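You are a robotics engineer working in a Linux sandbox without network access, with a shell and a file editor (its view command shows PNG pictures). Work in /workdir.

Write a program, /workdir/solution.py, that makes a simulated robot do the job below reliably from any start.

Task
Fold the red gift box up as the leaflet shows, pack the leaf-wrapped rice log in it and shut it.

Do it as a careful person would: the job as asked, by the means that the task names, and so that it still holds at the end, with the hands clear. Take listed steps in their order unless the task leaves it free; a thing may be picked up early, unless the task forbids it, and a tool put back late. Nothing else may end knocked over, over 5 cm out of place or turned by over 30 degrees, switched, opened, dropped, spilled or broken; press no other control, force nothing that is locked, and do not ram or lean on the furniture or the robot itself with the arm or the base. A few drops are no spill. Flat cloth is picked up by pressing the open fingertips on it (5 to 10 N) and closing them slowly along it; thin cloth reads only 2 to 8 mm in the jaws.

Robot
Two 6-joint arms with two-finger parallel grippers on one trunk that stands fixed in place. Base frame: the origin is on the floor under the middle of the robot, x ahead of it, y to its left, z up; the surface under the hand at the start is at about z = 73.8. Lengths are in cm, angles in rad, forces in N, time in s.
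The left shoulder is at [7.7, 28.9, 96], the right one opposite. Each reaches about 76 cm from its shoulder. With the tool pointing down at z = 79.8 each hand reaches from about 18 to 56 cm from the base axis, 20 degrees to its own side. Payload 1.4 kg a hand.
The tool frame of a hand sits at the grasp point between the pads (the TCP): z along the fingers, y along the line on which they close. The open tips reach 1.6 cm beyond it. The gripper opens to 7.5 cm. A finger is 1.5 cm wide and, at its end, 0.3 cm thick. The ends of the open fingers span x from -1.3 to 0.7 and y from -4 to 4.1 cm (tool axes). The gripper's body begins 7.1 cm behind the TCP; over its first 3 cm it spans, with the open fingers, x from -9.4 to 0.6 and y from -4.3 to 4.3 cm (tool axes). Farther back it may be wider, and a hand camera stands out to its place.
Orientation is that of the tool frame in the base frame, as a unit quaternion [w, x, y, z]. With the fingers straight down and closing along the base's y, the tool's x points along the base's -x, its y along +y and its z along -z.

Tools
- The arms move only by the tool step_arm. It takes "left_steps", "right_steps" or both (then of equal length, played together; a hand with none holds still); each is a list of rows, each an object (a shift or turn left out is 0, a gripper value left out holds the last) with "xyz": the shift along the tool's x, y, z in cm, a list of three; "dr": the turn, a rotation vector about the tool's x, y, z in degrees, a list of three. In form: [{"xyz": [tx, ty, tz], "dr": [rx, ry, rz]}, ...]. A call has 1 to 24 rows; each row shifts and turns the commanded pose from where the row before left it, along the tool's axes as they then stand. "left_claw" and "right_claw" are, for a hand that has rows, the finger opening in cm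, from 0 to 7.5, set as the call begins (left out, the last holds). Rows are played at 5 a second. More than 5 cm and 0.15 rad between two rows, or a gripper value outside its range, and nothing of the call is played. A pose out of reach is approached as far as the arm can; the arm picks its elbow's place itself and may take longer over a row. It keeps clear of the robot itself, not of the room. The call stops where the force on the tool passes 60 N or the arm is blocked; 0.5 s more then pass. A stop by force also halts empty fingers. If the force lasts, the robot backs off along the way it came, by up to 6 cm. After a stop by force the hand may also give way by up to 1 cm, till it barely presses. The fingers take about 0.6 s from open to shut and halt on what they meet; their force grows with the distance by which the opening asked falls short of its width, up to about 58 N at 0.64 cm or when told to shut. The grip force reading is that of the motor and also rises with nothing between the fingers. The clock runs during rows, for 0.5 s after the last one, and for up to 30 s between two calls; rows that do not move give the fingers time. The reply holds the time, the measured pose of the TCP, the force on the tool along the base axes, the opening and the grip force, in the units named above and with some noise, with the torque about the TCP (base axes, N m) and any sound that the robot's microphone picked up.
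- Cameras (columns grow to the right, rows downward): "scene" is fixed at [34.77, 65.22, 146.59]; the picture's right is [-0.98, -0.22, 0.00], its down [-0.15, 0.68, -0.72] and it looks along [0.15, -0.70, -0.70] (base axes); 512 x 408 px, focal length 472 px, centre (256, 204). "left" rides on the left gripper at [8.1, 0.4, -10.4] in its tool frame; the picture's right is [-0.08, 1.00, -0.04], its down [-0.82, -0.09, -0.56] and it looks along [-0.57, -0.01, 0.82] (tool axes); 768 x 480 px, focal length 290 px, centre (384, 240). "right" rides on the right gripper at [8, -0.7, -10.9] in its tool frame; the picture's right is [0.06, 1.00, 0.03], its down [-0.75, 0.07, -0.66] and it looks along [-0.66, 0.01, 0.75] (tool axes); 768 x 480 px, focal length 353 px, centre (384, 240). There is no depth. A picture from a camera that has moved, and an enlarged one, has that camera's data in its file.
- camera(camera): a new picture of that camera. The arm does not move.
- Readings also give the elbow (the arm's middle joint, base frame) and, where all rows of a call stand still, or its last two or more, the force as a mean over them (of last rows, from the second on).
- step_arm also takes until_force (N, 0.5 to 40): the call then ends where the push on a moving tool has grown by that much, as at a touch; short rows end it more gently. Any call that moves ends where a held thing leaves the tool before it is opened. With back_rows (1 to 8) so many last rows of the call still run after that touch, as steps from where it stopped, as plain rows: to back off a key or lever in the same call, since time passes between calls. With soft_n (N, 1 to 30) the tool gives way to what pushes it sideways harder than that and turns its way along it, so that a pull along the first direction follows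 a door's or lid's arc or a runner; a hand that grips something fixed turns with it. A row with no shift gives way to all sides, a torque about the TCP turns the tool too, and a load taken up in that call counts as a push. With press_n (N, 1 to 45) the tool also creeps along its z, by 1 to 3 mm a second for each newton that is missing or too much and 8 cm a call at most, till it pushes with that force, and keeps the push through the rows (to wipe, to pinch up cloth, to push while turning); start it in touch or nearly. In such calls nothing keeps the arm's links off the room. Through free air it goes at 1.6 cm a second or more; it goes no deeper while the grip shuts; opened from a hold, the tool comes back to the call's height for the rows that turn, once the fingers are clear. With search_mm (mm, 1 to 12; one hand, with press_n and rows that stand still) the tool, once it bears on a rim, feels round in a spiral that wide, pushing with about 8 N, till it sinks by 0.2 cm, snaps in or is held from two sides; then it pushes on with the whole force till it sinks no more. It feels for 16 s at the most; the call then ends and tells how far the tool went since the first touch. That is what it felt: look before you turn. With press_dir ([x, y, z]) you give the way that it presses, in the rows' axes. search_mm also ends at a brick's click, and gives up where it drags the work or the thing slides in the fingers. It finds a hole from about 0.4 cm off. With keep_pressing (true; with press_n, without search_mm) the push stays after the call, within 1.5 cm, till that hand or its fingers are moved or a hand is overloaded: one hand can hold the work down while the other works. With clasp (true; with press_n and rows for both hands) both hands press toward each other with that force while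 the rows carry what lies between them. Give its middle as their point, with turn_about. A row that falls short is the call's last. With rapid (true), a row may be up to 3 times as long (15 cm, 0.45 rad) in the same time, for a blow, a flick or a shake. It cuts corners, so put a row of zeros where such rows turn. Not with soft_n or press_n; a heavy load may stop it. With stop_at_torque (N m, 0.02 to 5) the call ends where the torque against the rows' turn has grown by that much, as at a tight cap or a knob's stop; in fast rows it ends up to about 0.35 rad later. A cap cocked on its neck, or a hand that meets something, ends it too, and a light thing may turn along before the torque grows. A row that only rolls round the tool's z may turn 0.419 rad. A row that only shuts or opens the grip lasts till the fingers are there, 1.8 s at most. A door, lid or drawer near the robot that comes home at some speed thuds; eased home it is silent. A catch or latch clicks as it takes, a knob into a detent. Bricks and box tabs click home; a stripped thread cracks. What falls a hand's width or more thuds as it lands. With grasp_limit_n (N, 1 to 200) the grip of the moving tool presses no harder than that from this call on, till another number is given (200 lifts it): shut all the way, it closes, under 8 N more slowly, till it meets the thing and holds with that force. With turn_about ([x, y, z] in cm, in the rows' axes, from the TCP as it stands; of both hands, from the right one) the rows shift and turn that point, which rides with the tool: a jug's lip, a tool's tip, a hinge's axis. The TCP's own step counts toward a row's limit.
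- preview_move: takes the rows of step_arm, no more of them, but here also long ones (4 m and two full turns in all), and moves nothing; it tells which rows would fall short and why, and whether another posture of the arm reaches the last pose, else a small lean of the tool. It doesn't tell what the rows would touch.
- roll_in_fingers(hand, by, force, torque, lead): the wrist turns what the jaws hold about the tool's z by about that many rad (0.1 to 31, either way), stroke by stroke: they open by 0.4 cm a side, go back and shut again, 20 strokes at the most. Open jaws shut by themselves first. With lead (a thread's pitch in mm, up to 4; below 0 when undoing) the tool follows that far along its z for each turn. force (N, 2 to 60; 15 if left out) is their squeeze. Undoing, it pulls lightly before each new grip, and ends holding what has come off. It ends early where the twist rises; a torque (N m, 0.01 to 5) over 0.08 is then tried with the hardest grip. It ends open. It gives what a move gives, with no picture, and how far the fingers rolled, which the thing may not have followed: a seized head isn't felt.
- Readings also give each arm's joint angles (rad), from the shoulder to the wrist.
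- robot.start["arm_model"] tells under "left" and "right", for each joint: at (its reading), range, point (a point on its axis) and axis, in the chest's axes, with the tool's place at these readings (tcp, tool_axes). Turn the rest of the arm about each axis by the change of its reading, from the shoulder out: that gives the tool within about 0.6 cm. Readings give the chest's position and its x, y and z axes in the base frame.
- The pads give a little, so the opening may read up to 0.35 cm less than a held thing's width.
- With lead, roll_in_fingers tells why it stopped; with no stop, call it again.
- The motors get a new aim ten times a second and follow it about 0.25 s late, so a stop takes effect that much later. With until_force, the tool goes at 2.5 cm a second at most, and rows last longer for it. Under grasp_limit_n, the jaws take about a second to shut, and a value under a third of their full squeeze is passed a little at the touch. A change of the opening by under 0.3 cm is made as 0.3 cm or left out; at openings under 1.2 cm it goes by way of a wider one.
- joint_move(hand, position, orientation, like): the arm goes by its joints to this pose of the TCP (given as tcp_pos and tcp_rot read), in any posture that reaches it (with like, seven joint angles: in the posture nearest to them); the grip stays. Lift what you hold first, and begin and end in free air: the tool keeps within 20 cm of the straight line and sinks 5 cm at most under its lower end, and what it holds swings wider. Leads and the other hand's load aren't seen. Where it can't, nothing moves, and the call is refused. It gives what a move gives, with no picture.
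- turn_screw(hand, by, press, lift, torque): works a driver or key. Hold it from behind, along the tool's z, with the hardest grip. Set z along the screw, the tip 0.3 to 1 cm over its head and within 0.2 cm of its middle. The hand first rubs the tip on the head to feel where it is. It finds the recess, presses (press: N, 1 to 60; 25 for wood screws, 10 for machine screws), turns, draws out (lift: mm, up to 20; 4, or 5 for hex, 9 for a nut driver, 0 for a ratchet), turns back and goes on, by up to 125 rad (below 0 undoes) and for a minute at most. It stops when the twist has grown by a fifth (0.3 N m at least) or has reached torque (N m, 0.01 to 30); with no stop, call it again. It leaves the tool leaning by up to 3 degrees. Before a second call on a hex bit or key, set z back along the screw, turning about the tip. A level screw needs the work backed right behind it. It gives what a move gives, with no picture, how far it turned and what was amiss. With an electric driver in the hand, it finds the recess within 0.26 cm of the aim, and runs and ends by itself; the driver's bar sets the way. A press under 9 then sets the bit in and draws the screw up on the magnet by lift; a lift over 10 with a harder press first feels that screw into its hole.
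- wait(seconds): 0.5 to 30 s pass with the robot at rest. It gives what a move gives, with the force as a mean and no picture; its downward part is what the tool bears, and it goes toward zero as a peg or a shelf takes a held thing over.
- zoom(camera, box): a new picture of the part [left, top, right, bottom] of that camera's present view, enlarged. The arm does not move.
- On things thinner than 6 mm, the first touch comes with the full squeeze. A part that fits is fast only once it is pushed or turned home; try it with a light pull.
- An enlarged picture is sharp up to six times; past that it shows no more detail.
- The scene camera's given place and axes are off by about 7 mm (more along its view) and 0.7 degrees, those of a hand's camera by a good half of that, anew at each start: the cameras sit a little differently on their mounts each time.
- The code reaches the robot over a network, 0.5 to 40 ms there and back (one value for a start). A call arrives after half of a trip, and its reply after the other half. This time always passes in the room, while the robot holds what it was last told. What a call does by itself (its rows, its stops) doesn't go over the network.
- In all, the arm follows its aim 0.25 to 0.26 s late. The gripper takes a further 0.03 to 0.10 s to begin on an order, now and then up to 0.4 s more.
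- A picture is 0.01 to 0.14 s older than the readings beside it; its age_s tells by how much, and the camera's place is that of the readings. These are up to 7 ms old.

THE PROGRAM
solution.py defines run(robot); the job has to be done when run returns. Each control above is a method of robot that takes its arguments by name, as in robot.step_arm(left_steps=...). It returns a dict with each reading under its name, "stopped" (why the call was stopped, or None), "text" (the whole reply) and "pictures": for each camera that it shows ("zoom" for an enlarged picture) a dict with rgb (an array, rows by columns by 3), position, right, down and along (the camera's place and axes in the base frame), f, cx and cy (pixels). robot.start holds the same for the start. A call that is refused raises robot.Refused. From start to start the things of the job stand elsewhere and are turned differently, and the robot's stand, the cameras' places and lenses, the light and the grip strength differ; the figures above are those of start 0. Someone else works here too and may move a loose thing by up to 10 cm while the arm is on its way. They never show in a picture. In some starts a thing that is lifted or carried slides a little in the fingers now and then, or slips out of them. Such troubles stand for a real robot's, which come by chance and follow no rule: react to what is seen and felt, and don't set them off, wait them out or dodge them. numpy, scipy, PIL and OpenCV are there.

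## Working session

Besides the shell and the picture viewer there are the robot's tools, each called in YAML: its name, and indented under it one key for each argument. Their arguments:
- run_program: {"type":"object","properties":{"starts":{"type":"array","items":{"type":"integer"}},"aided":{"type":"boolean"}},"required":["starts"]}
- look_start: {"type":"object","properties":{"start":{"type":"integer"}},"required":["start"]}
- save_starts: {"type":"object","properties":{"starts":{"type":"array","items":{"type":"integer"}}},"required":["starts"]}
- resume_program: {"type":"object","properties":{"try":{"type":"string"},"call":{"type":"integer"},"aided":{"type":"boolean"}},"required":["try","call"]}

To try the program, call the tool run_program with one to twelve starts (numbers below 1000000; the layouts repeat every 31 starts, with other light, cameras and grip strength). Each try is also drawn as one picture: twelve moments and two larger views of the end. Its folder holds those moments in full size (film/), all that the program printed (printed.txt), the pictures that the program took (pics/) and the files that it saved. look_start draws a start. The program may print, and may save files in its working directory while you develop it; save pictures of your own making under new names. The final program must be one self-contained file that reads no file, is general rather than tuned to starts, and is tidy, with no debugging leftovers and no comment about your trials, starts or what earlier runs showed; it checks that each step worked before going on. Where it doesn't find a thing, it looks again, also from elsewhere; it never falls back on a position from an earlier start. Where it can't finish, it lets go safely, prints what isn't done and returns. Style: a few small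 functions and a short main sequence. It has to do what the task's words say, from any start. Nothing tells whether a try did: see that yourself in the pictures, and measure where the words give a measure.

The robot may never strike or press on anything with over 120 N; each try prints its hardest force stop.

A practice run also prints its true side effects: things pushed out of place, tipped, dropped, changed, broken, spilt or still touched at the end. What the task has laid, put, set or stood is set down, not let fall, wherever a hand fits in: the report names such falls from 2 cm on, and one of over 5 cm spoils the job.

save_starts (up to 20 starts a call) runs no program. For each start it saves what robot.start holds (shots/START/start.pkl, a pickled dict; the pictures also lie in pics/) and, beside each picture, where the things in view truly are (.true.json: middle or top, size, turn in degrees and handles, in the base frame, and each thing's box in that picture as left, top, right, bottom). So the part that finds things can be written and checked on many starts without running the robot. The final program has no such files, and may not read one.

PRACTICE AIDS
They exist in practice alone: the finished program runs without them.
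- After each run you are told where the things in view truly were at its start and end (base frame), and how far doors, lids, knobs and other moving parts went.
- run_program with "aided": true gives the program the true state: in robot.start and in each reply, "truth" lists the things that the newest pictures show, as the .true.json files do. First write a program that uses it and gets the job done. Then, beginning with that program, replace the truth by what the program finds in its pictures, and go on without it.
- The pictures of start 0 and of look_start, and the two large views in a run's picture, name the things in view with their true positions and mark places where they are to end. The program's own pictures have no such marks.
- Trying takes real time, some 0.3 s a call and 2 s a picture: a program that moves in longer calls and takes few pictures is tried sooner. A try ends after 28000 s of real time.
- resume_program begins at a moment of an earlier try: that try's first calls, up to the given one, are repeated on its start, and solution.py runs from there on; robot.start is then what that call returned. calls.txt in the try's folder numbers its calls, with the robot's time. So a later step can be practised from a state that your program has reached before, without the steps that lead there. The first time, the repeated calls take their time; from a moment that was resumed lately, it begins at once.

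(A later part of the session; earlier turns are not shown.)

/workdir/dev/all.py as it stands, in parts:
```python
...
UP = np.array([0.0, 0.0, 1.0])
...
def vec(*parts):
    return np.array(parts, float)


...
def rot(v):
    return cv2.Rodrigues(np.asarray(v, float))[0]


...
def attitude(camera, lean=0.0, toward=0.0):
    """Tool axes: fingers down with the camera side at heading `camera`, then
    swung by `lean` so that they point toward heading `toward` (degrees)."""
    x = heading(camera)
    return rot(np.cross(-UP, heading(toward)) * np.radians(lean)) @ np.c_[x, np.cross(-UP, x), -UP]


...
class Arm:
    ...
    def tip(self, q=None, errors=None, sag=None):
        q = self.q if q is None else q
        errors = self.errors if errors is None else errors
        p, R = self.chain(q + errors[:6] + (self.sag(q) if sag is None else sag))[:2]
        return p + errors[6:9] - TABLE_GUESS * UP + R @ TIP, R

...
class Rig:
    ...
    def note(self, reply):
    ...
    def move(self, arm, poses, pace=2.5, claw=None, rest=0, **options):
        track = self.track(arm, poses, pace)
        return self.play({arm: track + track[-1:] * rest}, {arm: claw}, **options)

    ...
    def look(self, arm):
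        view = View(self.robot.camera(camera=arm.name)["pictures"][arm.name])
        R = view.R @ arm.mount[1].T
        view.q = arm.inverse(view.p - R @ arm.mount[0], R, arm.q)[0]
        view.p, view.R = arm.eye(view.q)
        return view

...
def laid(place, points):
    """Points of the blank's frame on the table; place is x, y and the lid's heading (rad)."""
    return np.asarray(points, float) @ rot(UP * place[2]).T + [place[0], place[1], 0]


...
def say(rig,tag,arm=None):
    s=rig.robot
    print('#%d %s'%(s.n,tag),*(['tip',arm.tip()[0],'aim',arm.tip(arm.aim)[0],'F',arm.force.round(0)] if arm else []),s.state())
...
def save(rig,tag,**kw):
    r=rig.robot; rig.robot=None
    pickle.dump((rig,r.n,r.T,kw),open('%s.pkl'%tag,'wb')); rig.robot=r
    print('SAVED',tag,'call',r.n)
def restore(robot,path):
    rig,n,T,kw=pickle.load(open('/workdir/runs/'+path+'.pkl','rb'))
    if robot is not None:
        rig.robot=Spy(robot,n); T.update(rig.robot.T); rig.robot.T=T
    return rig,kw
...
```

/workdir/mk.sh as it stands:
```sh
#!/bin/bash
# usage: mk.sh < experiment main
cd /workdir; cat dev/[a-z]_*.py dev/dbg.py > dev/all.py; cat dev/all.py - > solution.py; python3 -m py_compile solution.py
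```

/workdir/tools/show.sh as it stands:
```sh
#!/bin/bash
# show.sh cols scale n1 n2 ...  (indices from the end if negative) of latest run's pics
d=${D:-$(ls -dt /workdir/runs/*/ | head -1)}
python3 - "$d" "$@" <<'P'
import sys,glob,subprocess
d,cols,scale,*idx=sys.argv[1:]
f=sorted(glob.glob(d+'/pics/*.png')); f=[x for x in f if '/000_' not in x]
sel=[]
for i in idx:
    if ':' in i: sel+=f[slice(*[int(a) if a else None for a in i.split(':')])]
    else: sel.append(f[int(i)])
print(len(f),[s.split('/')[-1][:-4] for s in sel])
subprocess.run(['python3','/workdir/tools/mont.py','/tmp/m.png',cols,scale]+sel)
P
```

resume_program:
  try: "008_start0"
  call: 40
  aided: true

```text
start 0: the program ran to its end; ended at 76 s after 13 calls; force stops 0; side effects: gift box is still touched; picture: runs/009_start0/film.png
truly, at the start (base frame, cm): red gift box middle [42.1, 5.6, 73.9], turned -86.0 degrees; leaf-wrapped rice log middle [56.2, -11.8, 76.0], turned -72.0 degrees; red gift box inside top [42.5, 5.6, 74.0], turned -86.0 degrees; red gift box left front ear middle [33.7, 16.1, 73.9], turned to -0.0 degrees (shut 90.0, open 0.0); red gift box front wall middle [34.2, 5.1, 73.9], turned to -0.0 degrees (shut 90.0, open 0.0); red gift box right inner wall middle [43.2, -12.4, 73.9], turned to -0.0 degrees (shut 90.0, open 0.0); red gift box right wall top middle [43.1, -9.4, 73.9], turned to -0.0 degrees (shut 90.0, open 0.0); red gift box left outer wall middle [41.4, 17.5, 73.9], turned to -0.0 degrees (shut 90.0, open 0.0); red gift box right front ear middle [35.1, -5.9, 73.9], turned to -0.0 degrees (shut 90.0, open 0.0); red gift box left wall top middle [41.2, 20.6, 73.9], turned to -0.0 degrees (shut 90.0, open 0.0); red gift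 box right outer wall middle [42.9, -6.3, 73.9], turned to -0.0 degrees (shut 90.0, open 0.0); red gift box left inner wall middle [41.0, 23.6, 73.9], turned to -0.0 degrees (shut 90.0, open 0.0); red gift box left back ear middle [49.2, 17.1, 73.9], turned to -0.0 degrees (shut 90.0, open 0.0); red gift box back wall middle [50.1, 6.1, 73.9], turned to -0.0 degrees (shut 90.0, open 0.0); red gift box right back ear middle [50.6, -5.0, 73.9], turned to -0.0 degrees (shut 90.0, open 0.0); filter chamber middle [44.2, -40.7, 76.5], turned -90.0 degrees
truly, at the end (base frame, cm): red gift box middle [42.2, 5.6, 73.9], turned -86.0 degrees; leaf-wrapped rice log middle [56.2, -11.8, 76.0], turned -72.0 degrees; red gift box inside top [42.6, 5.6, 74.0], turned -86.0 degrees; red gift box right inner wall middle [43.3, -12.4, 73.9], turned to 0.0 degrees (shut 90.0, open 0.0); red gift box right wall top middle [43.1, -9.4, 73.9], turned to -0.0 degrees (shut 90.0, open 0.0); red gift box front wall middle [34.3, 5.1, 73.9], turned to 0.0 degrees (shut 90.0, open 0.0); red gift box right outer wall middle [42.9, -6.4, 73.9], turned to 0.0 degrees (shut 90.0, open 0.0); red gift box left outer wall middle [41.4, 17.5, 73.9], turned to 0.0 degrees (shut 90.0, open 0.0); red gift box back wall middle [50.1, 6.1, 73.9], turned to 0.0 degrees (shut 90.0, open 0.0); red gift box right back ear middle [50.6, -5.0, 73.9], turned to 0.0 degrees (shut 90.0, open 0.0); red gift box left front ear middle [33.7, 16.1, 73.9], turned to 0.0 degrees (shut 90.0, open 0.0); red gift box left back ear middle [49.2, 17.1, 73.9], turned to 0.0 degrees (shut 90.0, open 0.0); red gift box left wall top middle [41.2, 20.6, 73.9], turned to -0.0 degrees (shut 90.0, open 0.0); red gift box right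 front ear middle [35.1, -5.9, 73.9], turned to 0.0 degrees (shut 90.0, open 0.0); red gift box left inner wall middle [41.0, 23.6, 73.9], turned to -0.0 degrees (shut 90.0, open 0.0); red gift box lid middle [57.9, 6.6, 73.9], turned to -0.0 degrees (shut 90.0, open 0.0)
truly, parts that move: red gift box left front ear turns from 90 (shut) to 0 (open) degrees: -0 at the start, -0 to -0 on the way, 0 at the end; red gift box front wall turns from 90 (shut) to 0 (open) degrees: -0 at the start, -0 to -0 on the way, 0 at the end; red gift box right inner wall turns from 90 (shut) to 0 (open) degrees: -0 at the start, -0 to -0 on the way, 0 at the end; red gift box right wall top turns from 90 (shut) to 0 (open) degrees: -0 at the start, -0 to -0 on the way, -0 at the end; red gift box left outer wall turns from 90 (shut) to 0 (open) degrees: -0 at the start, -0 to -0 on the way, 0 at the end; red gift box right front ear turns from 90 (shut) to 0 (open) degrees: -0 at the start, -0 to -0 on the way, 0 at the end; red gift box left wall top turns from 90 (shut) to 0 (open) degrees: -0 at the start, -0 to -0 on the way, -0 at the end; red gift box right outer wall turns from 90 (shut) to 0 (open) degrees: -0 at the start, -0 to -0 on the way, 0 at the end
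#41 L tip [42.19  7.51  0.26] aim [42.22  7.67 -2.  ] F [-1.  1. 10.] box [42.1, 5.6, 73.9] 4 t0 
down [  2.67 -21.76   0.18] [  2.49 -21.7   -0.2 ] [-0.2 -0.3  0.8] [0.0, -0.0, -0.0] [42.2, 5.6, 73.9]
in [  2.55 -20.55   0.13] [  2.49 -19.6   -0.1 ] [-7.4 -3.3  2.4] [0.0, 0.0, 0.0] [42.2, 5.6, 73.9]
up [  2.57 -20.5    0.31] [  2.49 -19.6    0.5 ] [-2.  -0.4 -0.6] [0.0, -0.0, 0.0] [42.2, 5.6, 73.9]
up [  2.48 -20.28   0.47] [  2.49 -19.6    1.  ] [-0.9 -0.8 -1.3] [0.0, -0.0, 0.0] [42.2, 5.6, 73.9]
up [  2.36 -20.07   0.9 ] [  2.49 -19.6    1.5 ] [-0.2 -0.4 -1.4] [0.0, -0.0, 0.0] [42.2, 5.6, 73.9]
up [  2.41 -19.74   1.54] [  2.49 -19.5    2.  ] [-4.9 -1.2 -0.1] [0.0, -0.0, 0.0] [42.2, 5.6, 73.9]
up [  2.45 -19.56   2.51] [  2.49 -19.3    3.  ] [ 0.5 -0.3 -0.8] [0.0, -0.0, 0.0] [42.2, 5.6, 73.9]
up [  2.42 -19.26   3.4 ] [  2.49 -19.     4.  ] [ 3.9  0.4 -2. ] [0.0, -0.0, 0.0] [42.2, 5.6, 73.9]
up [  2.28 -18.29   4.4 ] [  2.49 -18.     5.  ] [-0.3 -0.5 -1.1] [0.0, -0.0, 0.0] [42.2, 5.6, 73.9]
SAVED b call 53
```

```bash
cd /workdir && ./mk.sh <<'E'
def run(robot):
    rig,kw=restore(robot,'008_start0/a'); L,Rr=rig.arms; place=kw['place']
    yaw=np.degrees(place[2]); T=rig.robot.T; c0=np.array(T['red gift box']['centre'])
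    def P(*a): return laid(place,a)+(np.array(T['red gift box']['centre'])-c0)*[1,1,0]
    rig.move(L,[(P(0,3,-2.5),None)],pace=0.5)
    def st():
        p,R=Rr.tip(); l=rot(-UP*place[2])@(p-R@o-P(0,0,0))
        print('(%.2f %.2f F%.0f,%.0f a'%(l[1],l[2],*Rr.force[1:]),*['%.1f'%T['red gift box right '+k]['now'] for k in('outer wall','wall top','inner wall')],end=') ')
    for cam,lean,dz in ((180,0,-0.8),(180,10,-0.8),(180,-10,-0.8),(180,35,-0.8),(180,62,-0.8),(270,0,-0.8),(270,30,-0.8)):
        A=attitude(cam+yaw,lean,90+yaw); print('\n',cam,lean,dz,end=' ')
        o=vec(0,1.5,0)*np.sign(A[1,1]) if cam==180 else vec(0.5,0,0); off=A@o
        if lean<5 and cam==180: o=o*0; off=off*0
        if cam==270: dz+=np.sin(np.radians(lean))
        rig.move(Rr,[(P(2.5,-22.5,3)+off,A),(P(2.5,-21.6,0.8)+off,A)],claw=3 if abs(o[1])>0 else 0); rig.look(Rr)
        rig.move(Rr,[(P(2.5,-21.6,dz)+off,A)],pace=0.3); st()
        rig.move(Rr,[(P(2.5,-19.3,dz+0.3)+off,A)],pace=0.3); st()
        for v,z in ((-19.5,0.7),(-19.6,1.4),(-19.5,2.5)):
            rig.move(Rr,[(P(2.5,v,z)+off,A)],pace=0.25); st()
        if T['red gift box right outer wall']['now']>3:
            save(rig,'b',place=place); rig.look(Rr); return
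E
```

```text
(no output)
```

resume_program:
  try: "008_start0"
  call: 40
  aided: true

```text
start 0: the program ran to its end; ended at 72 s after 9 calls; force stops 0; side effects: gift box is still touched; gift box right inner is still touched; picture: runs/010_start0/film.png
truly, at the start (base frame, cm): red gift box middle [42.1, 5.6, 73.9], turned -86.0 degrees; leaf-wrapped rice log middle [56.2, -11.8, 76.0], turned -72.0 degrees; red gift box inside top [42.5, 5.6, 74.0], turned -86.0 degrees; red gift box left front ear middle [33.7, 16.1, 73.9], turned to -0.0 degrees (shut 90.0, open 0.0); red gift box front wall middle [34.2, 5.1, 73.9], turned to -0.0 degrees (shut 90.0, open 0.0); red gift box right inner wall middle [43.2, -12.4, 73.9], turned to -0.0 degrees (shut 90.0, open 0.0); red gift box right wall top middle [43.1, -9.4, 73.9], turned to -0.0 degrees (shut 90.0, open 0.0); red gift box left outer wall middle [41.4, 17.5, 73.9], turned to -0.0 degrees (shut 90.0, open 0.0); red gift box right front ear middle [35.1, -5.9, 73.9], turned to -0.0 degrees (shut 90.0, open 0.0); red gift box left wall top middle [41.2, 20.6, 73.9], turned to -0.0 degrees (shut 90.0, open 0.0); red gift box right outer wall middle [42.9, -6.3, 73.9], turned to -0.0 degrees (shut 90.0, open 0.0); red gift box left inner wall middle [41.0, 23.6, 73.9], turned to -0.0 degrees (shut 90.0, open 0.0); red gift box left back ear middle [49.2, 17.1, 73.9], turned to -0.0 degrees (shut 90.0, open 0.0); red gift box back wall middle [50.1, 6.1, 73.9], turned to -0.0 degrees (shut 90.0, open 0.0); red gift box right back ear middle [50.6, -5.0, 73.9], turned to -0.0 degrees (shut 90.0, open 0.0); filter chamber middle [44.2, -40.7, 76.5], turned -90.0 degrees
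truly, at the end (base frame, cm): red gift box middle [42.2, 5.6, 73.9], turned -86.0 degrees; leaf-wrapped rice log middle [56.2, -11.8, 76.0], turned -72.0 degrees; red gift box inside top [42.6, 5.6, 74.0], turned -86.0 degrees; red gift box right inner wall middle [43.3, -12.3, 75.1], turned to 3.6 degrees (shut 90.0, open 0.0); red gift box right wall top middle [43.1, -9.4, 74.5], turned to 3.9 degrees (shut 90.0, open 0.0); red gift box front wall middle [34.3, 5.1, 73.9], turned to 0.0 degrees (shut 90.0, open 0.0); red gift box left outer wall middle [41.4, 17.5, 73.9], turned to 0.0 degrees (shut 90.0, open 0.0); red gift box back wall middle [50.1, 6.1, 73.9], turned to 0.0 degrees (shut 90.0, open 0.0); red gift box right outer wall middle [42.9, -6.3, 74.1], turned to 5.7 degrees (shut 90.0, open 0.0); red gift box left front ear middle [33.7, 16.1, 73.9], turned to 0.0 degrees (shut 90.0, open 0.0); red gift box left back ear middle [49.2, 17.1, 73.9], turned to 0.0 degrees (shut 90.0, open 0.0); red gift box right back ear middle [50.6, -5.0, 73.9], turned to 0.0 degrees (shut 90.0, open 0.0); red gift box left wall top middle [41.2, 20.6, 73.9], turned to -0.0 degrees (shut 90.0, open 0.0); red gift box right front ear middle [35.1, -5.9, 73.9], turned to 0.0 degrees (shut 90.0, open 0.0); red gift box left inner wall middle [41.1, 23.6, 73.9], turned to -0.0 degrees (shut 90.0, open 0.0); red gift box lid middle [57.9, 6.5, 73.9], turned to -0.0 degrees (shut 90.0, open 0.0)
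truly, parts that move: red gift box left front ear turns from 90 (shut) to 0 (open) degrees: -0 at the start, -0 to -0 on the way, 0 at the end; red gift box front wall turns from 90 (shut) to 0 (open) degrees: -0 at the start, -0 to -0 on the way, 0 at the end; red gift box right inner wall turns from 90 (shut) to 0 (open) degrees: -0 at the start, -0 to 3.6 on the way, 3.6 at the end; red gift box right wall top turns from 90 (shut) to 0 (open) degrees: -0 at the start, -0 to 3.9 on the way, 3.9 at the end; red gift box left outer wall turns from 90 (shut) to 0 (open) degrees: -0 at the start, -0 to -0 on the way, 0 at the end; red gift box right front ear turns from 90 (shut) to 0 (open) degrees: -0 at the start, -0 to -0 on the way, 0 at the end; red gift box left wall top turns from 90 (shut) to 0 (open) degrees: -0 at the start, -0 to -0 on the way, -0 at the end; red gift box right outer wall turns from 90 (shut) to 0 (open) degrees: -0 at the start, -0 to 5.7 on the way, 5.7 at the end

 180 0 -0.8 (-21.56 -0.01 F-1,3 a 0.0 -0.0 -0.0) (-20.72 0.11 F0,0 a 0.0 -0.0 -0.0) (-20.75 0.37 F-1,-2 a 0.8 0.1 0.0) (-20.72 0.88 F-1,-2 a 2.1 1.3 1.2) (-20.57 2.09 F-2,-2 a 5.7 3.9 3.6) SAVED b call 48
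```

```bash
cd /workdir
./mk.sh <<'E'
def run(robot):
    rig,kw=restore(robot,'010_start0/b'); L,Rr=rig.arms; place=kw['place']
    yaw=np.degrees(place[2]); T=rig.robot.T; c0=np.array(T['red gift box']['centre'])
    def P(*a): return laid(place,a)+(np.array(T['red gift box']['centre'])-c0)*[1,1,0]
    def st(tag=''):
        p,R=Rr.tip(); l=rot(-UP*place[2])@(p-P(0,0,0))
        print(tag,'(%.2f %.2f F%.0f,%.0f a'%(l[1],l[2],*Rr.force[1:]),*['%.1f'%T['red gift box right '+k]['now'] for k in('outer wall','wall top','inner wall')],end=') ')
    def arc(r,a): return P(2.5,-9.07-r*np.cos(np.radians(a)),r*np.sin(np.radians(a)))
    for a in (20,30,40):
        rig.move(Rr,[(arc(10.6,a),attitude(180+yaw,a*0.8,90+yaw))],pace=0.4); st(a)
    rig.move(Rr,[(arc(13,a),None)],pace=0.6); st('\nfree')
    rig.note(rig.robot.wait(seconds=5)); st('5s')
    rig.move(L,[(P(0,3,2),None),(P(0,7.5,2),attitude(180,30,-90)),(P(0,7.5,-1.5),None)],pace=1)
    A=attitude(180+yaw,50,90+yaw)
    rig.move(Rr,[(arc(13,5),A),(arc(9.5,5),A)]); st('\nunder')
    for a in (45,60,80,100):
        rig.move(Rr,[(arc(8.5,b),A) for b in range(20,a+1,5)]); st('\n%d'%a); rig.look(Rr)
        rig.move(Rr,[(arc(9,b),A) for b in range(a,9,-10)]); st('free')
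    save(rig,'c',place=place)
E
```

```text
(no output)
```

resume_program:
  try: "010_start0"
  call: 49
  aided: true

```text
start 0: the program ran to its end; ended at 107 s after 19 calls; force stops 0; side effects: gift box is still touched; picture: runs/011_start0/film.png
truly, at the start (base frame, cm): red gift box middle [42.1, 5.6, 73.9], turned -86.0 degrees; leaf-wrapped rice log middle [56.2, -11.8, 76.0], turned -72.0 degrees; red gift box inside top [42.5, 5.6, 74.0], turned -86.0 degrees; red gift box left front ear middle [33.7, 16.1, 73.9], turned to -0.0 degrees (shut 90.0, open 0.0); red gift box front wall middle [34.2, 5.1, 73.9], turned to -0.0 degrees (shut 90.0, open 0.0); red gift box right inner wall middle [43.2, -12.4, 73.9], turned to -0.0 degrees (shut 90.0, open 0.0); red gift box right wall top middle [43.1, -9.4, 73.9], turned to -0.0 degrees (shut 90.0, open 0.0); red gift box left outer wall middle [41.4, 17.5, 73.9], turned to -0.0 degrees (shut 90.0, open 0.0); red gift box right front ear middle [35.1, -5.9, 73.9], turned to -0.0 degrees (shut 90.0, open 0.0); red gift box left wall top middle [41.2, 20.6, 73.9], turned to -0.0 degrees (shut 90.0, open 0.0); red gift box right outer wall middle [42.9, -6.3, 73.9], turned to -0.0 degrees (shut 90.0, open 0.0); red gift box left inner wall middle [41.0, 23.6, 73.9], turned to -0.0 degrees (shut 90.0, open 0.0); red gift box left back ear middle [49.2, 17.1, 73.9], turned to -0.0 degrees (shut 90.0, open 0.0); red gift box back wall middle [50.1, 6.1, 73.9], turned to -0.0 degrees (shut 90.0, open 0.0); red gift box right back ear middle [50.6, -5.0, 73.9], turned to -0.0 degrees (shut 90.0, open 0.0); filter chamber middle [44.2, -40.7, 76.5], turned -90.0 degrees
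truly, at the end (base frame, cm): red gift box middle [42.2, 5.5, 73.9], turned -86.0 degrees; leaf-wrapped rice log middle [56.2, -11.8, 76.0], turned -72.0 degrees; red gift box inside top [42.6, 5.5, 74.0], turned -86.0 degrees; red gift box right inner wall middle [43.3, -12.5, 73.9], turned to 0.2 degrees (shut 90.0, open 0.0); red gift box left outer wall middle [41.5, 17.4, 73.9], turned to 0.0 degrees (shut 90.0, open 0.0); red gift box right wall top middle [43.1, -9.5, 73.9], turned to 0.0 degrees (shut 90.0, open 0.0); red gift box left wall top middle [41.3, 20.5, 73.9], turned to -0.0 degrees (shut 90.0, open 0.0); red gift box right outer wall middle [42.9, -6.4, 73.9], turned to 0.1 degrees (shut 90.0, open 0.0); red gift box left back ear middle [49.3, 17.0, 73.9], turned to 0.0 degrees (shut 90.0, open 0.0); red gift box left front ear middle [33.7, 16.1, 73.9], turned to 0.0 degrees (shut 90.0, open 0.0); red gift box left inner wall middle [41.1, 23.5, 73.9], turned to -0.0 degrees (shut 90.0, open 0.0); red gift box right back ear middle [50.6, -5.1, 73.9], turned to 0.0 degrees (shut 90.0, open 0.0); red gift box back wall middle [50.1, 6.0, 73.9], turned to -0.0 degrees (shut 90.0, open 0.0); red gift box front wall middle [34.3, 5.0, 73.9], turned to 0.0 degrees (shut 90.0, open 0.0); red gift box right front ear middle [35.1, -6.0, 73.9], turned to 0.0 degrees (shut 90.0, open 0.0); red gift box left lid wing middle [57.4, 16.8, 73.9], turned to 0.0 degrees (shut 90.0, open 0.0)
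truly, parts that move: red gift box left front ear turns from 90 (shut) to 0 (open) degrees: -0 at the start, -0 to -0 on the way, 0 at the end; red gift box front wall turns from 90 (shut) to 0 (open) degrees: -0 at the start, -0 to -0 on the way, 0 at the end; red gift box right inner wall turns from 90 (shut) to 0 (open) degrees: -0 at the start, -0 to 8.4 on the way, 0.2 at the end; red gift box right wall top turns from 90 (shut) to 0 (open) degrees: -0 at the start, -0 to 8.8 on the way, 0 at the end; red gift box left outer wall turns from 90 (shut) to 0 (open) degrees: -0 at the start, -0 to -0 on the way, 0 at the end; red gift box right front ear turns from 90 (shut) to 0 (open) degrees: -0 at the start, -0 to -0 on the way, 0 at the end; red gift box left wall top turns from 90 (shut) to 0 (open) degrees: -0 at the start, -0 to -0 on the way, -0 at the end; red gift box right outer wall turns from 90 (shut) to 0 (open) degrees: -0 at the start, -0 to 6.8 on the way, 0.1 at the end
20 (-20.24 3.15 F-0,-1 a 6.8 8.8 8.4) 30 (-18.23 4.93 F2,-2 a 0.2 0.0 0.2) 40 (-17.15 6.46 F0,-1 a 0.2 0.0 0.2) 
free (-19.10 7.81 F1,-1 a 0.2 0.0 0.2) 5s (-19.08 7.79 F2,-2 a 0.2 0.0 0.2) 
under (-18.66 0.57 F-2,-4 a 0.1 0.0 0.2) 
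45 (-15.27 5.65 F0,-1 a 0.1 0.0 0.2) free (-17.73 2.33 F1,1 a 0.1 0.0 0.2) 
60 (-13.53 7.07 F-1,1 a 0.1 0.0 0.2) free (-17.83 1.70 F0,1 a 0.1 0.0 0.2) 
80 (-10.68 8.07 F-0,-1 a 0.1 0.0 0.2) free (-17.72 1.73 F1,2 a 0.1 0.0 0.2) 
100 (-7.83 8.23 F-0,-0 a 0.1 0.0 0.2) free (-17.84 1.80 F1,2 a 0.1 0.0 0.2) SAVED c call 67
```

```bash
cd /workdir && ./mk.sh <<'E'
def run(robot):
    rig,kw=restore(robot,'008_start0/a'); L,Rr=rig.arms; place=kw['place']
    yaw=np.degrees(place[2]); T=rig.robot.T; c0=np.array(T['red gift box']['centre'])
    def P(*a): return laid(place,a)+(np.array(T['red gift box']['centre'])-c0)*[1,1,0]
    rig.move(L,[(P(0,3,2),None),(P(0,7.5,2),attitude(180,30,-90)),(P(0,7.5,-2),None)],pace=1)
    def st(tag=''):
        p,R=Rr.tip(); l=rot(-UP*place[2])@(p-P(0,0,0))
        print(tag,'(%.1f %.2f a'%(l[1],l[2]),*['%.1f'%T['red gift box right '+k]['now'] for k in('outer wall','wall top','inner wall')],end=')')
    for cam,lean,dz in ((180,0,-0.8),(180,12,-0.8),(180,24,-0.8),(180,36,-0.8),(180,50,-0.8),(270,0,-0.8),(270,15,-0.8),(225,10,-0.8),(180,5,-0.8)):
        A=attitude(cam+yaw,lean,90+yaw); print('\n',cam,lean,dz,end=' ')
        rig.move(Rr,[(P(2.5,-22.5,2),None),(P(2.5,-22.5,2),A),(P(2.5,-21.6,0.8),A)],claw=0)
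        rig.move(Rr,[(P(2.5,-21.6,dz),A),(P(2.5,-19.3,dz+0.3),A)],pace=0.3); st()
        rig.move(Rr,[(P(2.5,-19.3,1.4),A)],pace=0.25); st()
        A=attitude(cam+yaw,55 if cam==180 else 42,90+yaw)
        rig.move(Rr,[(P(2.5,-19.3,1.2),A)],pace=0.25); st()
        rig.move(Rr,[(P(2.5,-18,1.2),A)],pace=0.25); st()
    def arc(r,a): return P(2.5,-9.07-r*np.cos(np.radians(a)),r*np.sin(np.radians(a)))
    if T['red gift box right outer wall']['now']>2:
      for a in (45,60,80,100,120):
        rig.move(Rr,[(arc(7.5,b),A) for b in range(20,a+1,5)]); st('\n%d'%a)
        rig.move(Rr,[(arc(8,b),A) for b in range(a,9,-10)]); st('free')
      rig.note(rig.robot.wait(seconds=10)); st('10s')
      rig.look(Rr);rig.look(L)
    save(rig,'c',place=place)
E
```

```text
(no output)
```

resume_program:
  try: "008_start0"
  call: 40
  aided: true

```text
start 0: the program ran to its end; ended at 201 s after 59 calls; force stops 0; side effects: gift box is still touched; picture: runs/012_start0/film.png
truly, at the start (base frame, cm): red gift box middle [42.1, 5.6, 73.9], turned -86.0 degrees; leaf-wrapped rice log middle [56.2, -11.8, 76.0], turned -72.0 degrees; red gift box inside top [42.5, 5.6, 74.0], turned -86.0 degrees; red gift box left front ear middle [33.7, 16.1, 73.9], turned to -0.0 degrees (shut 90.0, open 0.0); red gift box front wall middle [34.2, 5.1, 73.9], turned to -0.0 degrees (shut 90.0, open 0.0); red gift box right inner wall middle [43.2, -12.4, 73.9], turned to -0.0 degrees (shut 90.0, open 0.0); red gift box right wall top middle [43.1, -9.4, 73.9], turned to -0.0 degrees (shut 90.0, open 0.0); red gift box left outer wall middle [41.4, 17.5, 73.9], turned to -0.0 degrees (shut 90.0, open 0.0); red gift box right front ear middle [35.1, -5.9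, 73.9], turned to -0.0 degrees (shut 90.0, open 0.0); red gift box left wall top middle [41.2, 20.6, 73.9], turned to -0.0 degrees (shut 90.0, open 0.0); red gift box right outer wall middle [42.9, -6.3, 73.9], turned to -0.0 degrees (shut 90.0, open 0.0); red gift box left inner wall middle [41.0, 23.6, 73.9], turned to -0.0 degrees (shut 90.0, open 0.0); red gift box left back ear middle [49.2, 17.1, 73.9], turned to -0.0 degrees (shut 90.0, open 0.0); red gift box back wall middle [50.1, 6.1, 73.9], turned to -0.0 degrees (shut 90.0, open 0.0); red gift box right back ear middle [50.6, -5.0, 73.9], turned to -0.0 degrees (shut 90.0, open 0.0); filter chamber middle [44.2, -40.7, 76.5], turned -90.0 degrees
truly, at the end (base frame, cm): red gift box middle [42.6, 5.5, 73.9], turned -84.0 degrees; leaf-wrapped rice log middle [56.4, -11.7, 76.0], turned -73.0 degrees; red gift box inside top [43.0, 5.5, 74.0], turned -84.0 degrees; red gift box left outer wall middle [41.4, 17.3, 73.9], turned to 0.1 degrees (shut 90.0, open 0.0); red gift box right wall top middle [43.9, -6.8, 78.8], turned to 1.4 degrees (shut 90.0, open 0.0); red gift box left wall top middle [41.1, 20.4, 73.9], turned to -0.0 degrees (shut 90.0, open 0.0); red gift box right inner wall middle [44.1, -8.3, 81.4], turned to 1.3 degrees (shut 90.0, open 0.0); red gift box right outer wall middle [43.7, -5.1, 76.3], turned to 56.8 degrees (shut 90.0, open 0.0); red gift box left back ear middle [49.2, 17.3, 73.9], turned to 0.1 degrees (shut 90.0, open 0.0); red gift box left front ear middle [33.8, 15.7, 73.9], turned to 0.1 degrees (shut 90.0, open 0.0); red gift box left inner wall middle [40.8, 23.4, 73.9], turned to -0.0 degrees (shut 90.0, open 0.0); red gift box right back ear middle [51.5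, -4.7, 73.9], turned to 0.0 degrees (shut 90.0, open 0.0); red gift box back wall middle [50.6, 6.3, 73.9], turned to 0.0 degrees (shut 90.0, open 0.0); red gift box front wall middle [34.8, 4.7, 73.9], turned to 0.0 degrees (shut 90.0, open 0.0); red gift box right front ear middle [36.0, -6.3, 73.9], turned to 0.0 degrees (shut 90.0, open 0.0); red gift box left lid wing middle [57.4, 17.4, 73.9], turned to 0.1 degrees (shut 90.0, open 0.0)
truly, parts that move: red gift box left front ear turns from 90 (shut) to 0 (open) degrees: -0 at the start, -0 to 0.1 on the way, 0.1 at the end; red gift box front wall turns from 90 (shut) to 0 (open) degrees: -0 at the start, -0 to -0 on the way, 0 at the end; red gift box right inner wall turns from 90 (shut) to 0 (open) degrees: -0 at the start, -0 to 6 on the way, 1.3 at the end; red gift box right wall top turns from 90 (shut) to 0 (open) degrees: -0 at the start, -0 to 6.9 on the way, 1.4 at the end; red gift box left outer wall turns from 90 (shut) to 0 (open) degrees: -0 at the start, -0 to 0.1 on the way, 0.1 at the end; red gift box right front ear turns from 90 (shut) to 0 (open) degrees: -0 at the start, -0 to -0 on the way, 0 at the end; red gift box left wall top turns from 90 (shut) to 0 (open) degrees: -0 at the start, -0 to -0 on the way, -0 at the end; red gift box right outer wall turns from 90 (shut) to 0 (open) degrees: -0 at the start, -0 to 117.1 on the way, 56.8 at the end

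 180 0 -0.8  (-20.7 0.04 a 0.0 -0.0 -0.0) (-20.7 0.98 a 2.0 1.8 1.7) (-20.6 0.73 a 0.3 3.9 3.9) (-20.4 0.45 a -0.0 2.6 3.0)
 180 12 -0.8  (-20.6 0.06 a 0.3 1.0 1.0) (-20.6 0.71 a 2.8 1.1 1.0) (-20.3 0.90 a 2.7 4.2 4.0) (-18.7 0.75 a 7.5 5.9 5.5)
 180 24 -0.8  (-21.1 0.01 a 0.0 0.7 0.8) (-20.6 0.70 a 2.1 0.8 0.6) (-19.3 1.33 a 0.2 0.8 0.9) (-18.2 1.01 a 0.2 0.8 0.9)
 180 36 -0.8  (-21.3 0.06 a 0.1 0.8 0.9) (-20.6 0.49 a 1.4 0.6 0.8) (-19.3 1.20 a 0.3 1.0 1.0) (-18.1 0.91 a 0.3 1.0 1.0)
 180 50 -0.8  (-20.5 0.08 a -0.0 0.9 1.0) (-20.6 0.71 a 1.2 1.9 1.9) (-20.5 0.82 a 0.5 3.6 3.6) (-20.3 0.29 a -0.0 0.9 1.4)
 270 0 -0.8  (-21.2 0.11 a -0.0 0.8 1.1) (-21.0 1.10 a 2.7 1.9 1.8) (-20.7 1.01 a 3.1 5.2 5.0) (-20.6 0.55 a -0.0 5.5 6.0)
 270 15 -0.8  (-21.0 0.19 a -0.0 0.7 0.8) (-19.5 1.18 a 0.0 0.7 0.8) (-19.1 1.45 a 0.0 0.7 0.8) (-18.1 1.32 a 0.0 0.7 0.8)
 225 10 -0.8  (-21.0 0.09 a -0.0 0.6 0.7) (-21.0 0.87 a 2.6 1.2 1.0) (-20.8 0.89 a 1.8 4.4 4.3) (-20.6 0.50 a -0.0 3.8 4.3)
 180 5 -0.8  (-20.6 0.07 a 0.3 0.7 0.8) (-20.6 0.75 a 2.4 1.6 1.4) (-20.4 0.55 a 0.1 4.4 4.2) (-18.5 0.66 a 7.5 5.9 5.5)
45 (-14.6 4.61 a 37.4 6.9 5.9)free (-16.7 1.98 a 24.0 4.2 4.0)
60 (-12.9 6.03 a 55.8 4.6 3.6)free (-16.8 1.51 a 25.1 1.5 1.5)
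80 (-10.4 6.98 a 77.3 3.4 3.0)free (-16.9 1.27 a 35.5 1.3 1.4)
100 (-7.9 7.06 a 98.7 1.3 1.4)free (-16.8 1.37 a 46.4 1.3 1.4)
120 (-5.4 6.85 a 117.1 1.7 1.3)free (-17.0 1.33 a 56.8 1.4 1.3)10s (-16.9 1.36 a 56.8 1.4 1.3)SAVED c call 99
```

```bash
cd /workdir && ./mk.sh <<'E'
def run(robot):
    rig,kw=restore(robot,'012_start0/c'); L,Rr=rig.arms; place=kw['place']+[0.5,-0.1,0.035]
    yaw=np.degrees(place[2]); T=rig.robot.T; c0=np.array(T['red gift box']['centre'])
    def P(*a): return laid(place,a)+(np.array(T['red gift box']['centre'])-c0)*[1,1,0]
    def st(tag=''):
        p,R=Rr.tip(); l=rot(-UP*place[2])@(p-P(0,0,0))
        print(tag,'(%.1f %.2f a'%(l[1],l[2]),*['%.1f'%T['red gift box right '+k]['now'] for k in('outer wall','wall top','inner wall')],end=')')
    A=attitude(180+yaw,55,90+yaw)
    def arc(r,a): return P(0,-9.07-r*np.cos(np.radians(a)),r*np.sin(np.radians(a)))
    for a,w in ((118,0),(118,25),(140,0),(160,0),(178,0),(200,10)):
        rig.move(Rr,[(arc(7.5,20),A)]+[(arc(5,b),A) for b in list(range(30,a,10))+[a]])
        if w: rig.note(rig.robot.wait(seconds=w))
        st('\n%d %d'%(a,w))
        if a==200: rig.look(Rr)
        rig.move(Rr,[(arc(6,b),A) for b in range(min(a,180),19,-10)]); st('free')
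    rig.note(rig.robot.wait(seconds=30)); st('30s')
    rig.look(Rr)
    save(rig,'c',place=place)
E
```

```text
(no output)
```

resume_program:
  try: "012_start0"
  call: 99
  aided: true

```text
start 0: the program ran to its end; ended at 308 s after 17 calls; force stops 0; side effects: gift box is still touched; picture: runs/013_start0/film.png
truly, at the start (base frame, cm): red gift box middle [42.1, 5.6, 73.9], turned -86.0 degrees; leaf-wrapped rice log middle [56.2, -11.8, 76.0], turned -72.0 degrees; red gift box inside top [42.5, 5.6, 74.0], turned -86.0 degrees; red gift box left front ear middle [33.7, 16.1, 73.9], turned to -0.0 degrees (shut 90.0, open 0.0); red gift box front wall middle [34.2, 5.1, 73.9], turned to -0.0 degrees (shut 90.0, open 0.0); red gift box right inner wall middle [43.2, -12.4, 73.9], turned to -0.0 degrees (shut 90.0, open 0.0); red gift box right wall top middle [43.1, -9.4, 73.9], turned to -0.0 degrees (shut 90.0, open 0.0); red gift box left outer wall middle [41.4, 17.5, 73.9], turned to -0.0 degrees (shut 90.0, open 0.0); red gift box right front ear middle [35.1, -5.9, 73.9], turned to -0.0 degrees (shut 90.0, open 0.0); red gift box left wall top middle [41.2, 20.6, 73.9], turned to -0.0 degrees (shut 90.0, open 0.0); red gift box right outer wall middle [42.9, -6.3, 73.9], turned to -0.0 degrees (shut 90.0, open 0.0); red gift box left inner wall middle [41.0, 23.6, 73.9], turned to -0.0 degrees (shut 90.0, open 0.0); red gift box left back ear middle [49.2, 17.1, 73.9], turned to -0.0 degrees (shut 90.0, open 0.0); red gift box back wall middle [50.1, 6.1, 73.9], turned to -0.0 degrees (shut 90.0, open 0.0); red gift box right back ear middle [50.6, -5.0, 73.9], turned to -0.0 degrees (shut 90.0, open 0.0);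 filter chamber middle [44.2, -40.7, 76.5], turned -90.0 degrees
truly, at the end (base frame, cm): red gift box middle [42.7, 5.4, 73.9], turned -84.0 degrees; leaf-wrapped rice log middle [56.6, -11.0, 76.0], turned -78.0 degrees; red gift box inside top [43.1, 5.4, 74.0], turned -84.0 degrees; red gift box left outer wall middle [41.5, 17.3, 73.9], turned to 0.1 degrees (shut 90.0, open 0.0); red gift box left wall top middle [41.2, 20.3, 73.9], turned to -0.0 degrees (shut 90.0, open 0.0); red gift box right outer wall middle [43.5, -2.9, 76.6], turned to 105.3 degrees (shut 90.0, open 0.0); red gift box left back ear middle [49.3, 17.2, 73.9], turned to 0.1 degrees (shut 90.0, open 0.0); red gift box left front ear middle [33.8, 15.6, 73.9], turned to 0.1 degrees (shut 90.0, open 0.0); red gift box right wall top middle [43.4, -2.1, 79.6], turned to 1.1 degrees (shut 90.0, open 0.0); red gift box right front ear middle [36.1, -6.4, 73.9], turned to 0.0 degrees (shut 90.0, open 0.0); red gift box left inner wall middle [40.9, 23.3, 73.9], turned to -0.0 degrees (shut 90.0, open 0.0); red gift box right back ear middle [51.5, -4.8, 73.9], turned to 0.0 degrees (shut 90.0, open 0.0); red gift box right inner wall middle [43.4, -1.2, 82.5], turned to 1.1 degrees (shut 90.0, open 0.0); red gift box back wall middle [50.6, 6.2, 73.9], turned to -0.0 degrees (shut 90.0, open 0.0); red gift box front wall middle [34.8, 4.6, 73.9], turned to 0.0 degrees (shut 90.0, open 0.0); red gift box left lid wing middle [57.5, 17.3, 73.9], turned to 0.1 degrees (shut 90.0, open 0.0)
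truly, parts that move: red gift box left front ear turns from 90 (shut) to 0 (open) degrees: -0 at the start, -0 to 0.1 on the way, 0.1 at the end; red gift box front wall turns from 90 (shut) to 0 (open) degrees: -0 at the start, -0 to -0 on the way, 0 at the end; red gift box right inner wall turns from 90 (shut) to 0 (open) degrees: -0 at the start, -0 to 6 on the way, 1.1 at the end; red gift box right wall top turns from 90 (shut) to 0 (open) degrees: -0 at the start, -0 to 6.9 on the way, 1.1 at the end; red gift box left outer wall turns from 90 (shut) to 0 (open) degrees: -0 at the start, -0 to 0.1 on the way, 0.1 at the end; red gift box right front ear turns from 90 (shut) to 0 (open) degrees: -0 at the start, -0 to -0 on the way, 0 at the end; red gift box left wall top turns from 90 (shut) to 0 (open) degrees: -0 at the start, -0 to -0 on the way, -0 at the end; red gift box right outer wall turns from 90 (shut) to 0 (open) degrees: -0 at the start, -0 to 172 on the way, 105.3 at the end

118 0 (-6.8 4.33 a 117.7 1.3 1.3)free (-14.3 2.61 a 60.0 1.2 1.3)
118 25 (-6.7 4.53 a 115.9 1.2 1.2)free (-14.0 2.82 a 65.7 1.2 1.2)
140 0 (-5.4 3.54 a 135.9 1.2 1.2)free (-14.6 1.90 a 71.2 1.2 1.2)
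160 0 (-4.5 2.11 a 156.6 1.2 1.2)free (-14.6 2.11 a 80.2 1.1 1.2)
178 0 (-4.0 0.96 a 172.0 1.1 1.2)free (-14.3 2.83 a 90.5 1.1 1.2)
200 10 (-4.1 0.76 a 172.0 1.1 1.2)free (-14.5 2.32 a 105.3 1.1 1.1)30s (-14.5 2.33 a 105.3 1.1 1.1)SAVED c call 116
```

```bash
cd /workdir
./mk.sh <<'E'
def run(robot):
    rig,kw=restore(robot,'013_start0/c'); L,Rr=rig.arms; place=kw['place']
    yaw=np.degrees(place[2]); T=rig.robot.T; c0=np.array(T['red gift box']['centre'])
    def P(*a): return laid(place,a)
    def st(tag=''):
        print(tag,*['%.1f'%T['red gift box right '+k]['now'] for k in('outer wall','wall top','inner wall')],end='; ')
    A=attitude(180+yaw,20,90+yaw)
    rig.move(Rr,[(P(0,-20,8),A),(P(-5,-25,15),A)])
    # left un-folds, right holds the front wall
    rig.move(L,[(P(0,7.5,3),None)])
    B=attitude(180,45,30)
    rig.move(Rr,[(P(-12,-15,10),B),(P(-7,-5,2),B)]); rig.move(Rr,[(P(-7,-5,-2),B)],pace=0.7)
    A=attitude(180+yaw,45,-90+yaw)
    def arc(r,a): return P(2,-9.07-r*np.cos(np.radians(a)),r*np.sin(np.radians(a)))
    for a,w in ((80,5),(60,5),(30,5),(0,5)):
        rig.move(L,[(arc(5,b),A) for b in list(range(130,a,-10))+[a]])
        if w: rig.note(rig.robot.wait(seconds=w))
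        st('\n%d %d'%(a,w))
        rig.move(L,[(arc(5,b),A) for b in range(a,131,10)]); st('free')
    rig.move(Rr,[(P(-7,-5,2),B),(P(-12,-15,10),B),(P(-10,-35,20),B)])
    A=attitude(150)
    rig.move(L,[(P(0,4,4),A)],claw=7.5)
    for dz in (-0.5,-2):
        rig.move(L,[(P(0,4,dz),A)],pace=0.7); say(rig,'press',L)
        rig.move(L,[(P(0,12,dz),A)],pace=1); say(rig,'left 8',L)
        rig.move(L,[(P(0,12,dz),attitude(190))],pace=1); say(rig,'turn 40',L)
        rig.move(L,[(P(0,12,dz),A),(P(0,4,dz),A)],pace=1); say(rig,'back',L)
E
```

```text
(no output)
```

resume_program:
  try: "013_start0"
  call: 116
  aided: true

```text
start 0: the program ran to its end; ended at 381 s after 26 calls; force stops 0; side effects: gift box is still touched; picture: runs/014_start0/film.png
truly, at the start (base frame, cm): red gift box middle [42.1, 5.6, 73.9], turned -86.0 degrees; leaf-wrapped rice log middle [56.2, -11.8, 76.0], turned -72.0 degrees; red gift box inside top [42.5, 5.6, 74.0], turned -86.0 degrees; red gift box left front ear middle [33.7, 16.1, 73.9], turned to -0.0 degrees (shut 90.0, open 0.0); red gift box front wall middle [34.2, 5.1, 73.9], turned to -0.0 degrees (shut 90.0, open 0.0); red gift box right inner wall middle [43.2, -12.4, 73.9], turned to -0.0 degrees (shut 90.0, open 0.0); red gift box right wall top middle [43.1, -9.4, 73.9], turned to -0.0 degrees (shut 90.0, open 0.0); red gift box left outer wall middle [41.4, 17.5, 73.9], turned to -0.0 degrees (shut 90.0, open 0.0); red gift box right front ear middle [35.1, -5.9, 73.9], turned to -0.0 degrees (shut 90.0, open 0.0); red gift box left wall top middle [41.2, 20.6, 73.9], turned to -0.0 degrees (shut 90.0, open 0.0); red gift box right outer wall middle [42.9, -6.3, 73.9], turned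 to -0.0 degrees (shut 90.0, open 0.0); red gift box left inner wall middle [41.0, 23.6, 73.9], turned to -0.0 degrees (shut 90.0, open 0.0); red gift box left back ear middle [49.2, 17.1, 73.9], turned to -0.0 degrees (shut 90.0, open 0.0); red gift box back wall middle [50.1, 6.1, 73.9], turned to -0.0 degrees (shut 90.0, open 0.0); red gift box right back ear middle [50.6, -5.0, 73.9], turned to -0.0 degrees (shut 90.0, open 0.0); filter chamber middle [44.2, -40.7, 76.5], turned -90.0 degrees
truly, at the end (base frame, cm): red gift box middle [41.7, 4.0, 73.9], turned -70.0 degrees; leaf-wrapped rice log middle [56.7, -11.3, 76.0], turned -75.0 degrees; red gift box inside top [42.0, 4.2, 74.0], turned -70.0 degrees; red gift box left back ear middle [45.3, 17.1, 73.9], turned to 0.0 degrees (shut 90.0, open 0.0); red gift box left outer wall middle [37.7, 15.3, 73.9], turned to 0.0 degrees (shut 90.0, open 0.0); red gift box back wall middle [49.2, 6.7, 73.9], turned to 0.0 degrees (shut 90.0, open 0.0); red gift box left wall top middle [36.6, 18.2, 73.9], turned to 0.0 degrees (shut 90.0, open 0.0); red gift box left inner wall middle [35.6, 21.0, 73.9], turned to -0.0 degrees (shut 90.0, open 0.0); red gift box left front ear middle [30.6, 11.8, 73.9], turned to 0.1 degrees (shut 90.0, open 0.0); red gift box left lid wing middle [53.2, 19.1, 73.9], turned to 0.1 degrees (shut 90.0, open 0.0); red gift box front wall middle [34.2, 1.4, 73.9], turned to 0.1 degrees (shut 90.0, open 0.0); red gift box lid middle [56.5, 9.3, 73.9], turned to -0.0 degrees (shut 90.0, open 0.0); red gift box right outer wall middle [44.8, -4.6, 76.7], turned to 87.2 degrees (shut 90.0, open 0.0); red gift box right wall top middle [44.8, -4.8, 79.8], turned to 1.1 degrees (shut 90.0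, open 0.0); red gift box right inner wall middle [44.8, -4.8, 82.8], turned to 1.1 degrees (shut 90.0, open 0.0); red gift box right back ear middle [52.7, -3.8, 73.9], turned to 0.1 degrees (shut 90.0, open 0.0)
truly, parts that move: red gift box left front ear turns from 90 (shut) to 0 (open) degrees: -0 at the start, -0 to 0.1 on the way, 0.1 at the end; red gift box front wall turns from 90 (shut) to 0 (open) degrees: -0 at the start, -0 to 0.1 on the way, 0.1 at the end; red gift box right inner wall turns from 90 (shut) to 0 (open) degrees: -0 at the start, -0 to 1.3 on the way, 1.1 at the end; red gift box right wall top turns from 90 (shut) to 0 (open) degrees: -0 at the start, -0 to 1.4 on the way, 1.1 at the end; red gift box left outer wall turns from 90 (shut) to 0 (open) degrees: -0 at the start, -0 to 0.1 on the way, 0 at the end; red gift box right front ear turns from 90 (shut) to 0 (open) degrees: -0 at the start, -0 to -0 on the way, 0 at the end; red gift box left wall top turns from 90 (shut) to 0 (open) degrees: -0 at the start, -0 to -0 on the way, 0 at the end; red gift box right outer wall turns from 90 (shut) to 0 (open) degrees: -0 at the start, -0 to 172 on the way, 87.2 at the end
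   !! call 119 None ["right hand out of reach, approached as far as the arm can: row 8 (row 8: the arm would meet the robot's body; short by 2.0 cm and 0.0 rad)"]
   !! call 120 None ["right hand out of reach, approached as far as the arm can: row 1 (row 1: the arm would meet the robot's body; short by 0.7 cm and 0.0 rad)"]

80 5 81.6 1.1 1.1; free 82.7 1.1 1.1; 
60 5 76.8 1.1 1.1; free 82.7 1.1 1.1; 
30 5 77.9 1.1 1.1; free 82.7 1.1 1.1; 
0 5 73.3 1.1 1.1; free 82.7 1.1 1.1; #135 press tip [42.65  8.41  0.29] aim [42.51  8.56 -0.5 ] F [1. 0. 4.] box [42.1, 0.0, 73.9] 17 t0 oR=83 tR=1 iR=1
#136 left 8 tip [42.53 15.53  0.24] aim [41.69 16.52 -0.5 ] F [ 0. -3.  3.] box [41.1, 5.8, 73.9] 14 t0 oR=84 tR=1 iR=1
#137 turn 40 tip [43.44 16.16  0.26] aim [41.69 16.52 -0.5 ] F [ 4. -2.  4.] box [42.0, 6.2, 73.9] 23 t0 oR=84 tR=1 iR=1?
#138 back tip [42.47  9.24  0.34] aim [42.51  8.56 -0.5 ] F [-2.  5.  5.] box [42.8, 2.0, 73.9] 25 t0 oR=86 tR=1 iR=1
#139 press tip [42.47  9.22  0.23] aim [42.51  8.56 -2.  ] F [-4.  4.  9.] box [42.8, 2.0, 73.9] 25 t0 oR=86 tR=1 iR=1
#140 left 8 tip [43.5  14.45  0.12] aim [41.69 16.52 -2.  ] F [-1. -3.  8.] box [43.7, 6.7, 73.9] 24 t0 oR=86 tR=1 iR=1
#141 turn 40 tip [45.6  14.86  0.34] aim [41.69 16.52 -2.  ] F [ 1. -1.  7.] box [44.0, 7.2, 73.9] 27 t0 oR=86 tR=1 iR=1
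#142 back tip [42.84 10.73  0.38] aim [42.51  8.56 -2.  ] F [-3.  6. 10.] box [41.7, 4.0, 73.9] 20 t0 oR=87 tR=1 iR=1
```

save_starts:
  starts: [31,62,93,52,83,38,69,1000,5000,77777]

```text
shots/31: start.pkl, pics/000_scene.true.json, pics/000_right.true.json, pics/000_left.true.json
shots/62: start.pkl, pics/000_scene.true.json, pics/000_right.true.json, pics/000_left.true.json
shots/93: start.pkl, pics/000_scene.true.json, pics/000_right.true.json, pics/000_left.true.json
shots/52: start.pkl, pics/000_scene.true.json, pics/000_right.true.json, pics/000_left.true.json
shots/83: start.pkl, pics/000_scene.true.json, pics/000_right.true.json, pics/000_left.true.json
shots/38: start.pkl, pics/000_scene.true.json, pics/000_right.true.json, pics/000_left.true.json
shots/69: start.pkl, pics/000_scene.true.json, pics/000_right.true.json, pics/000_left.true.json
shots/1000: start.pkl, pics/000_scene.true.json, pics/000_right.true.json, pics/000_left.true.json
shots/5000: start.pkl, pics/000_scene.true.json, pics/000_right.true.json, pics/000_left.true.json
shots/77777: start.pkl, pics/000_scene.true.json, pics/000_right.true.json, pics/000_left.true.json
```

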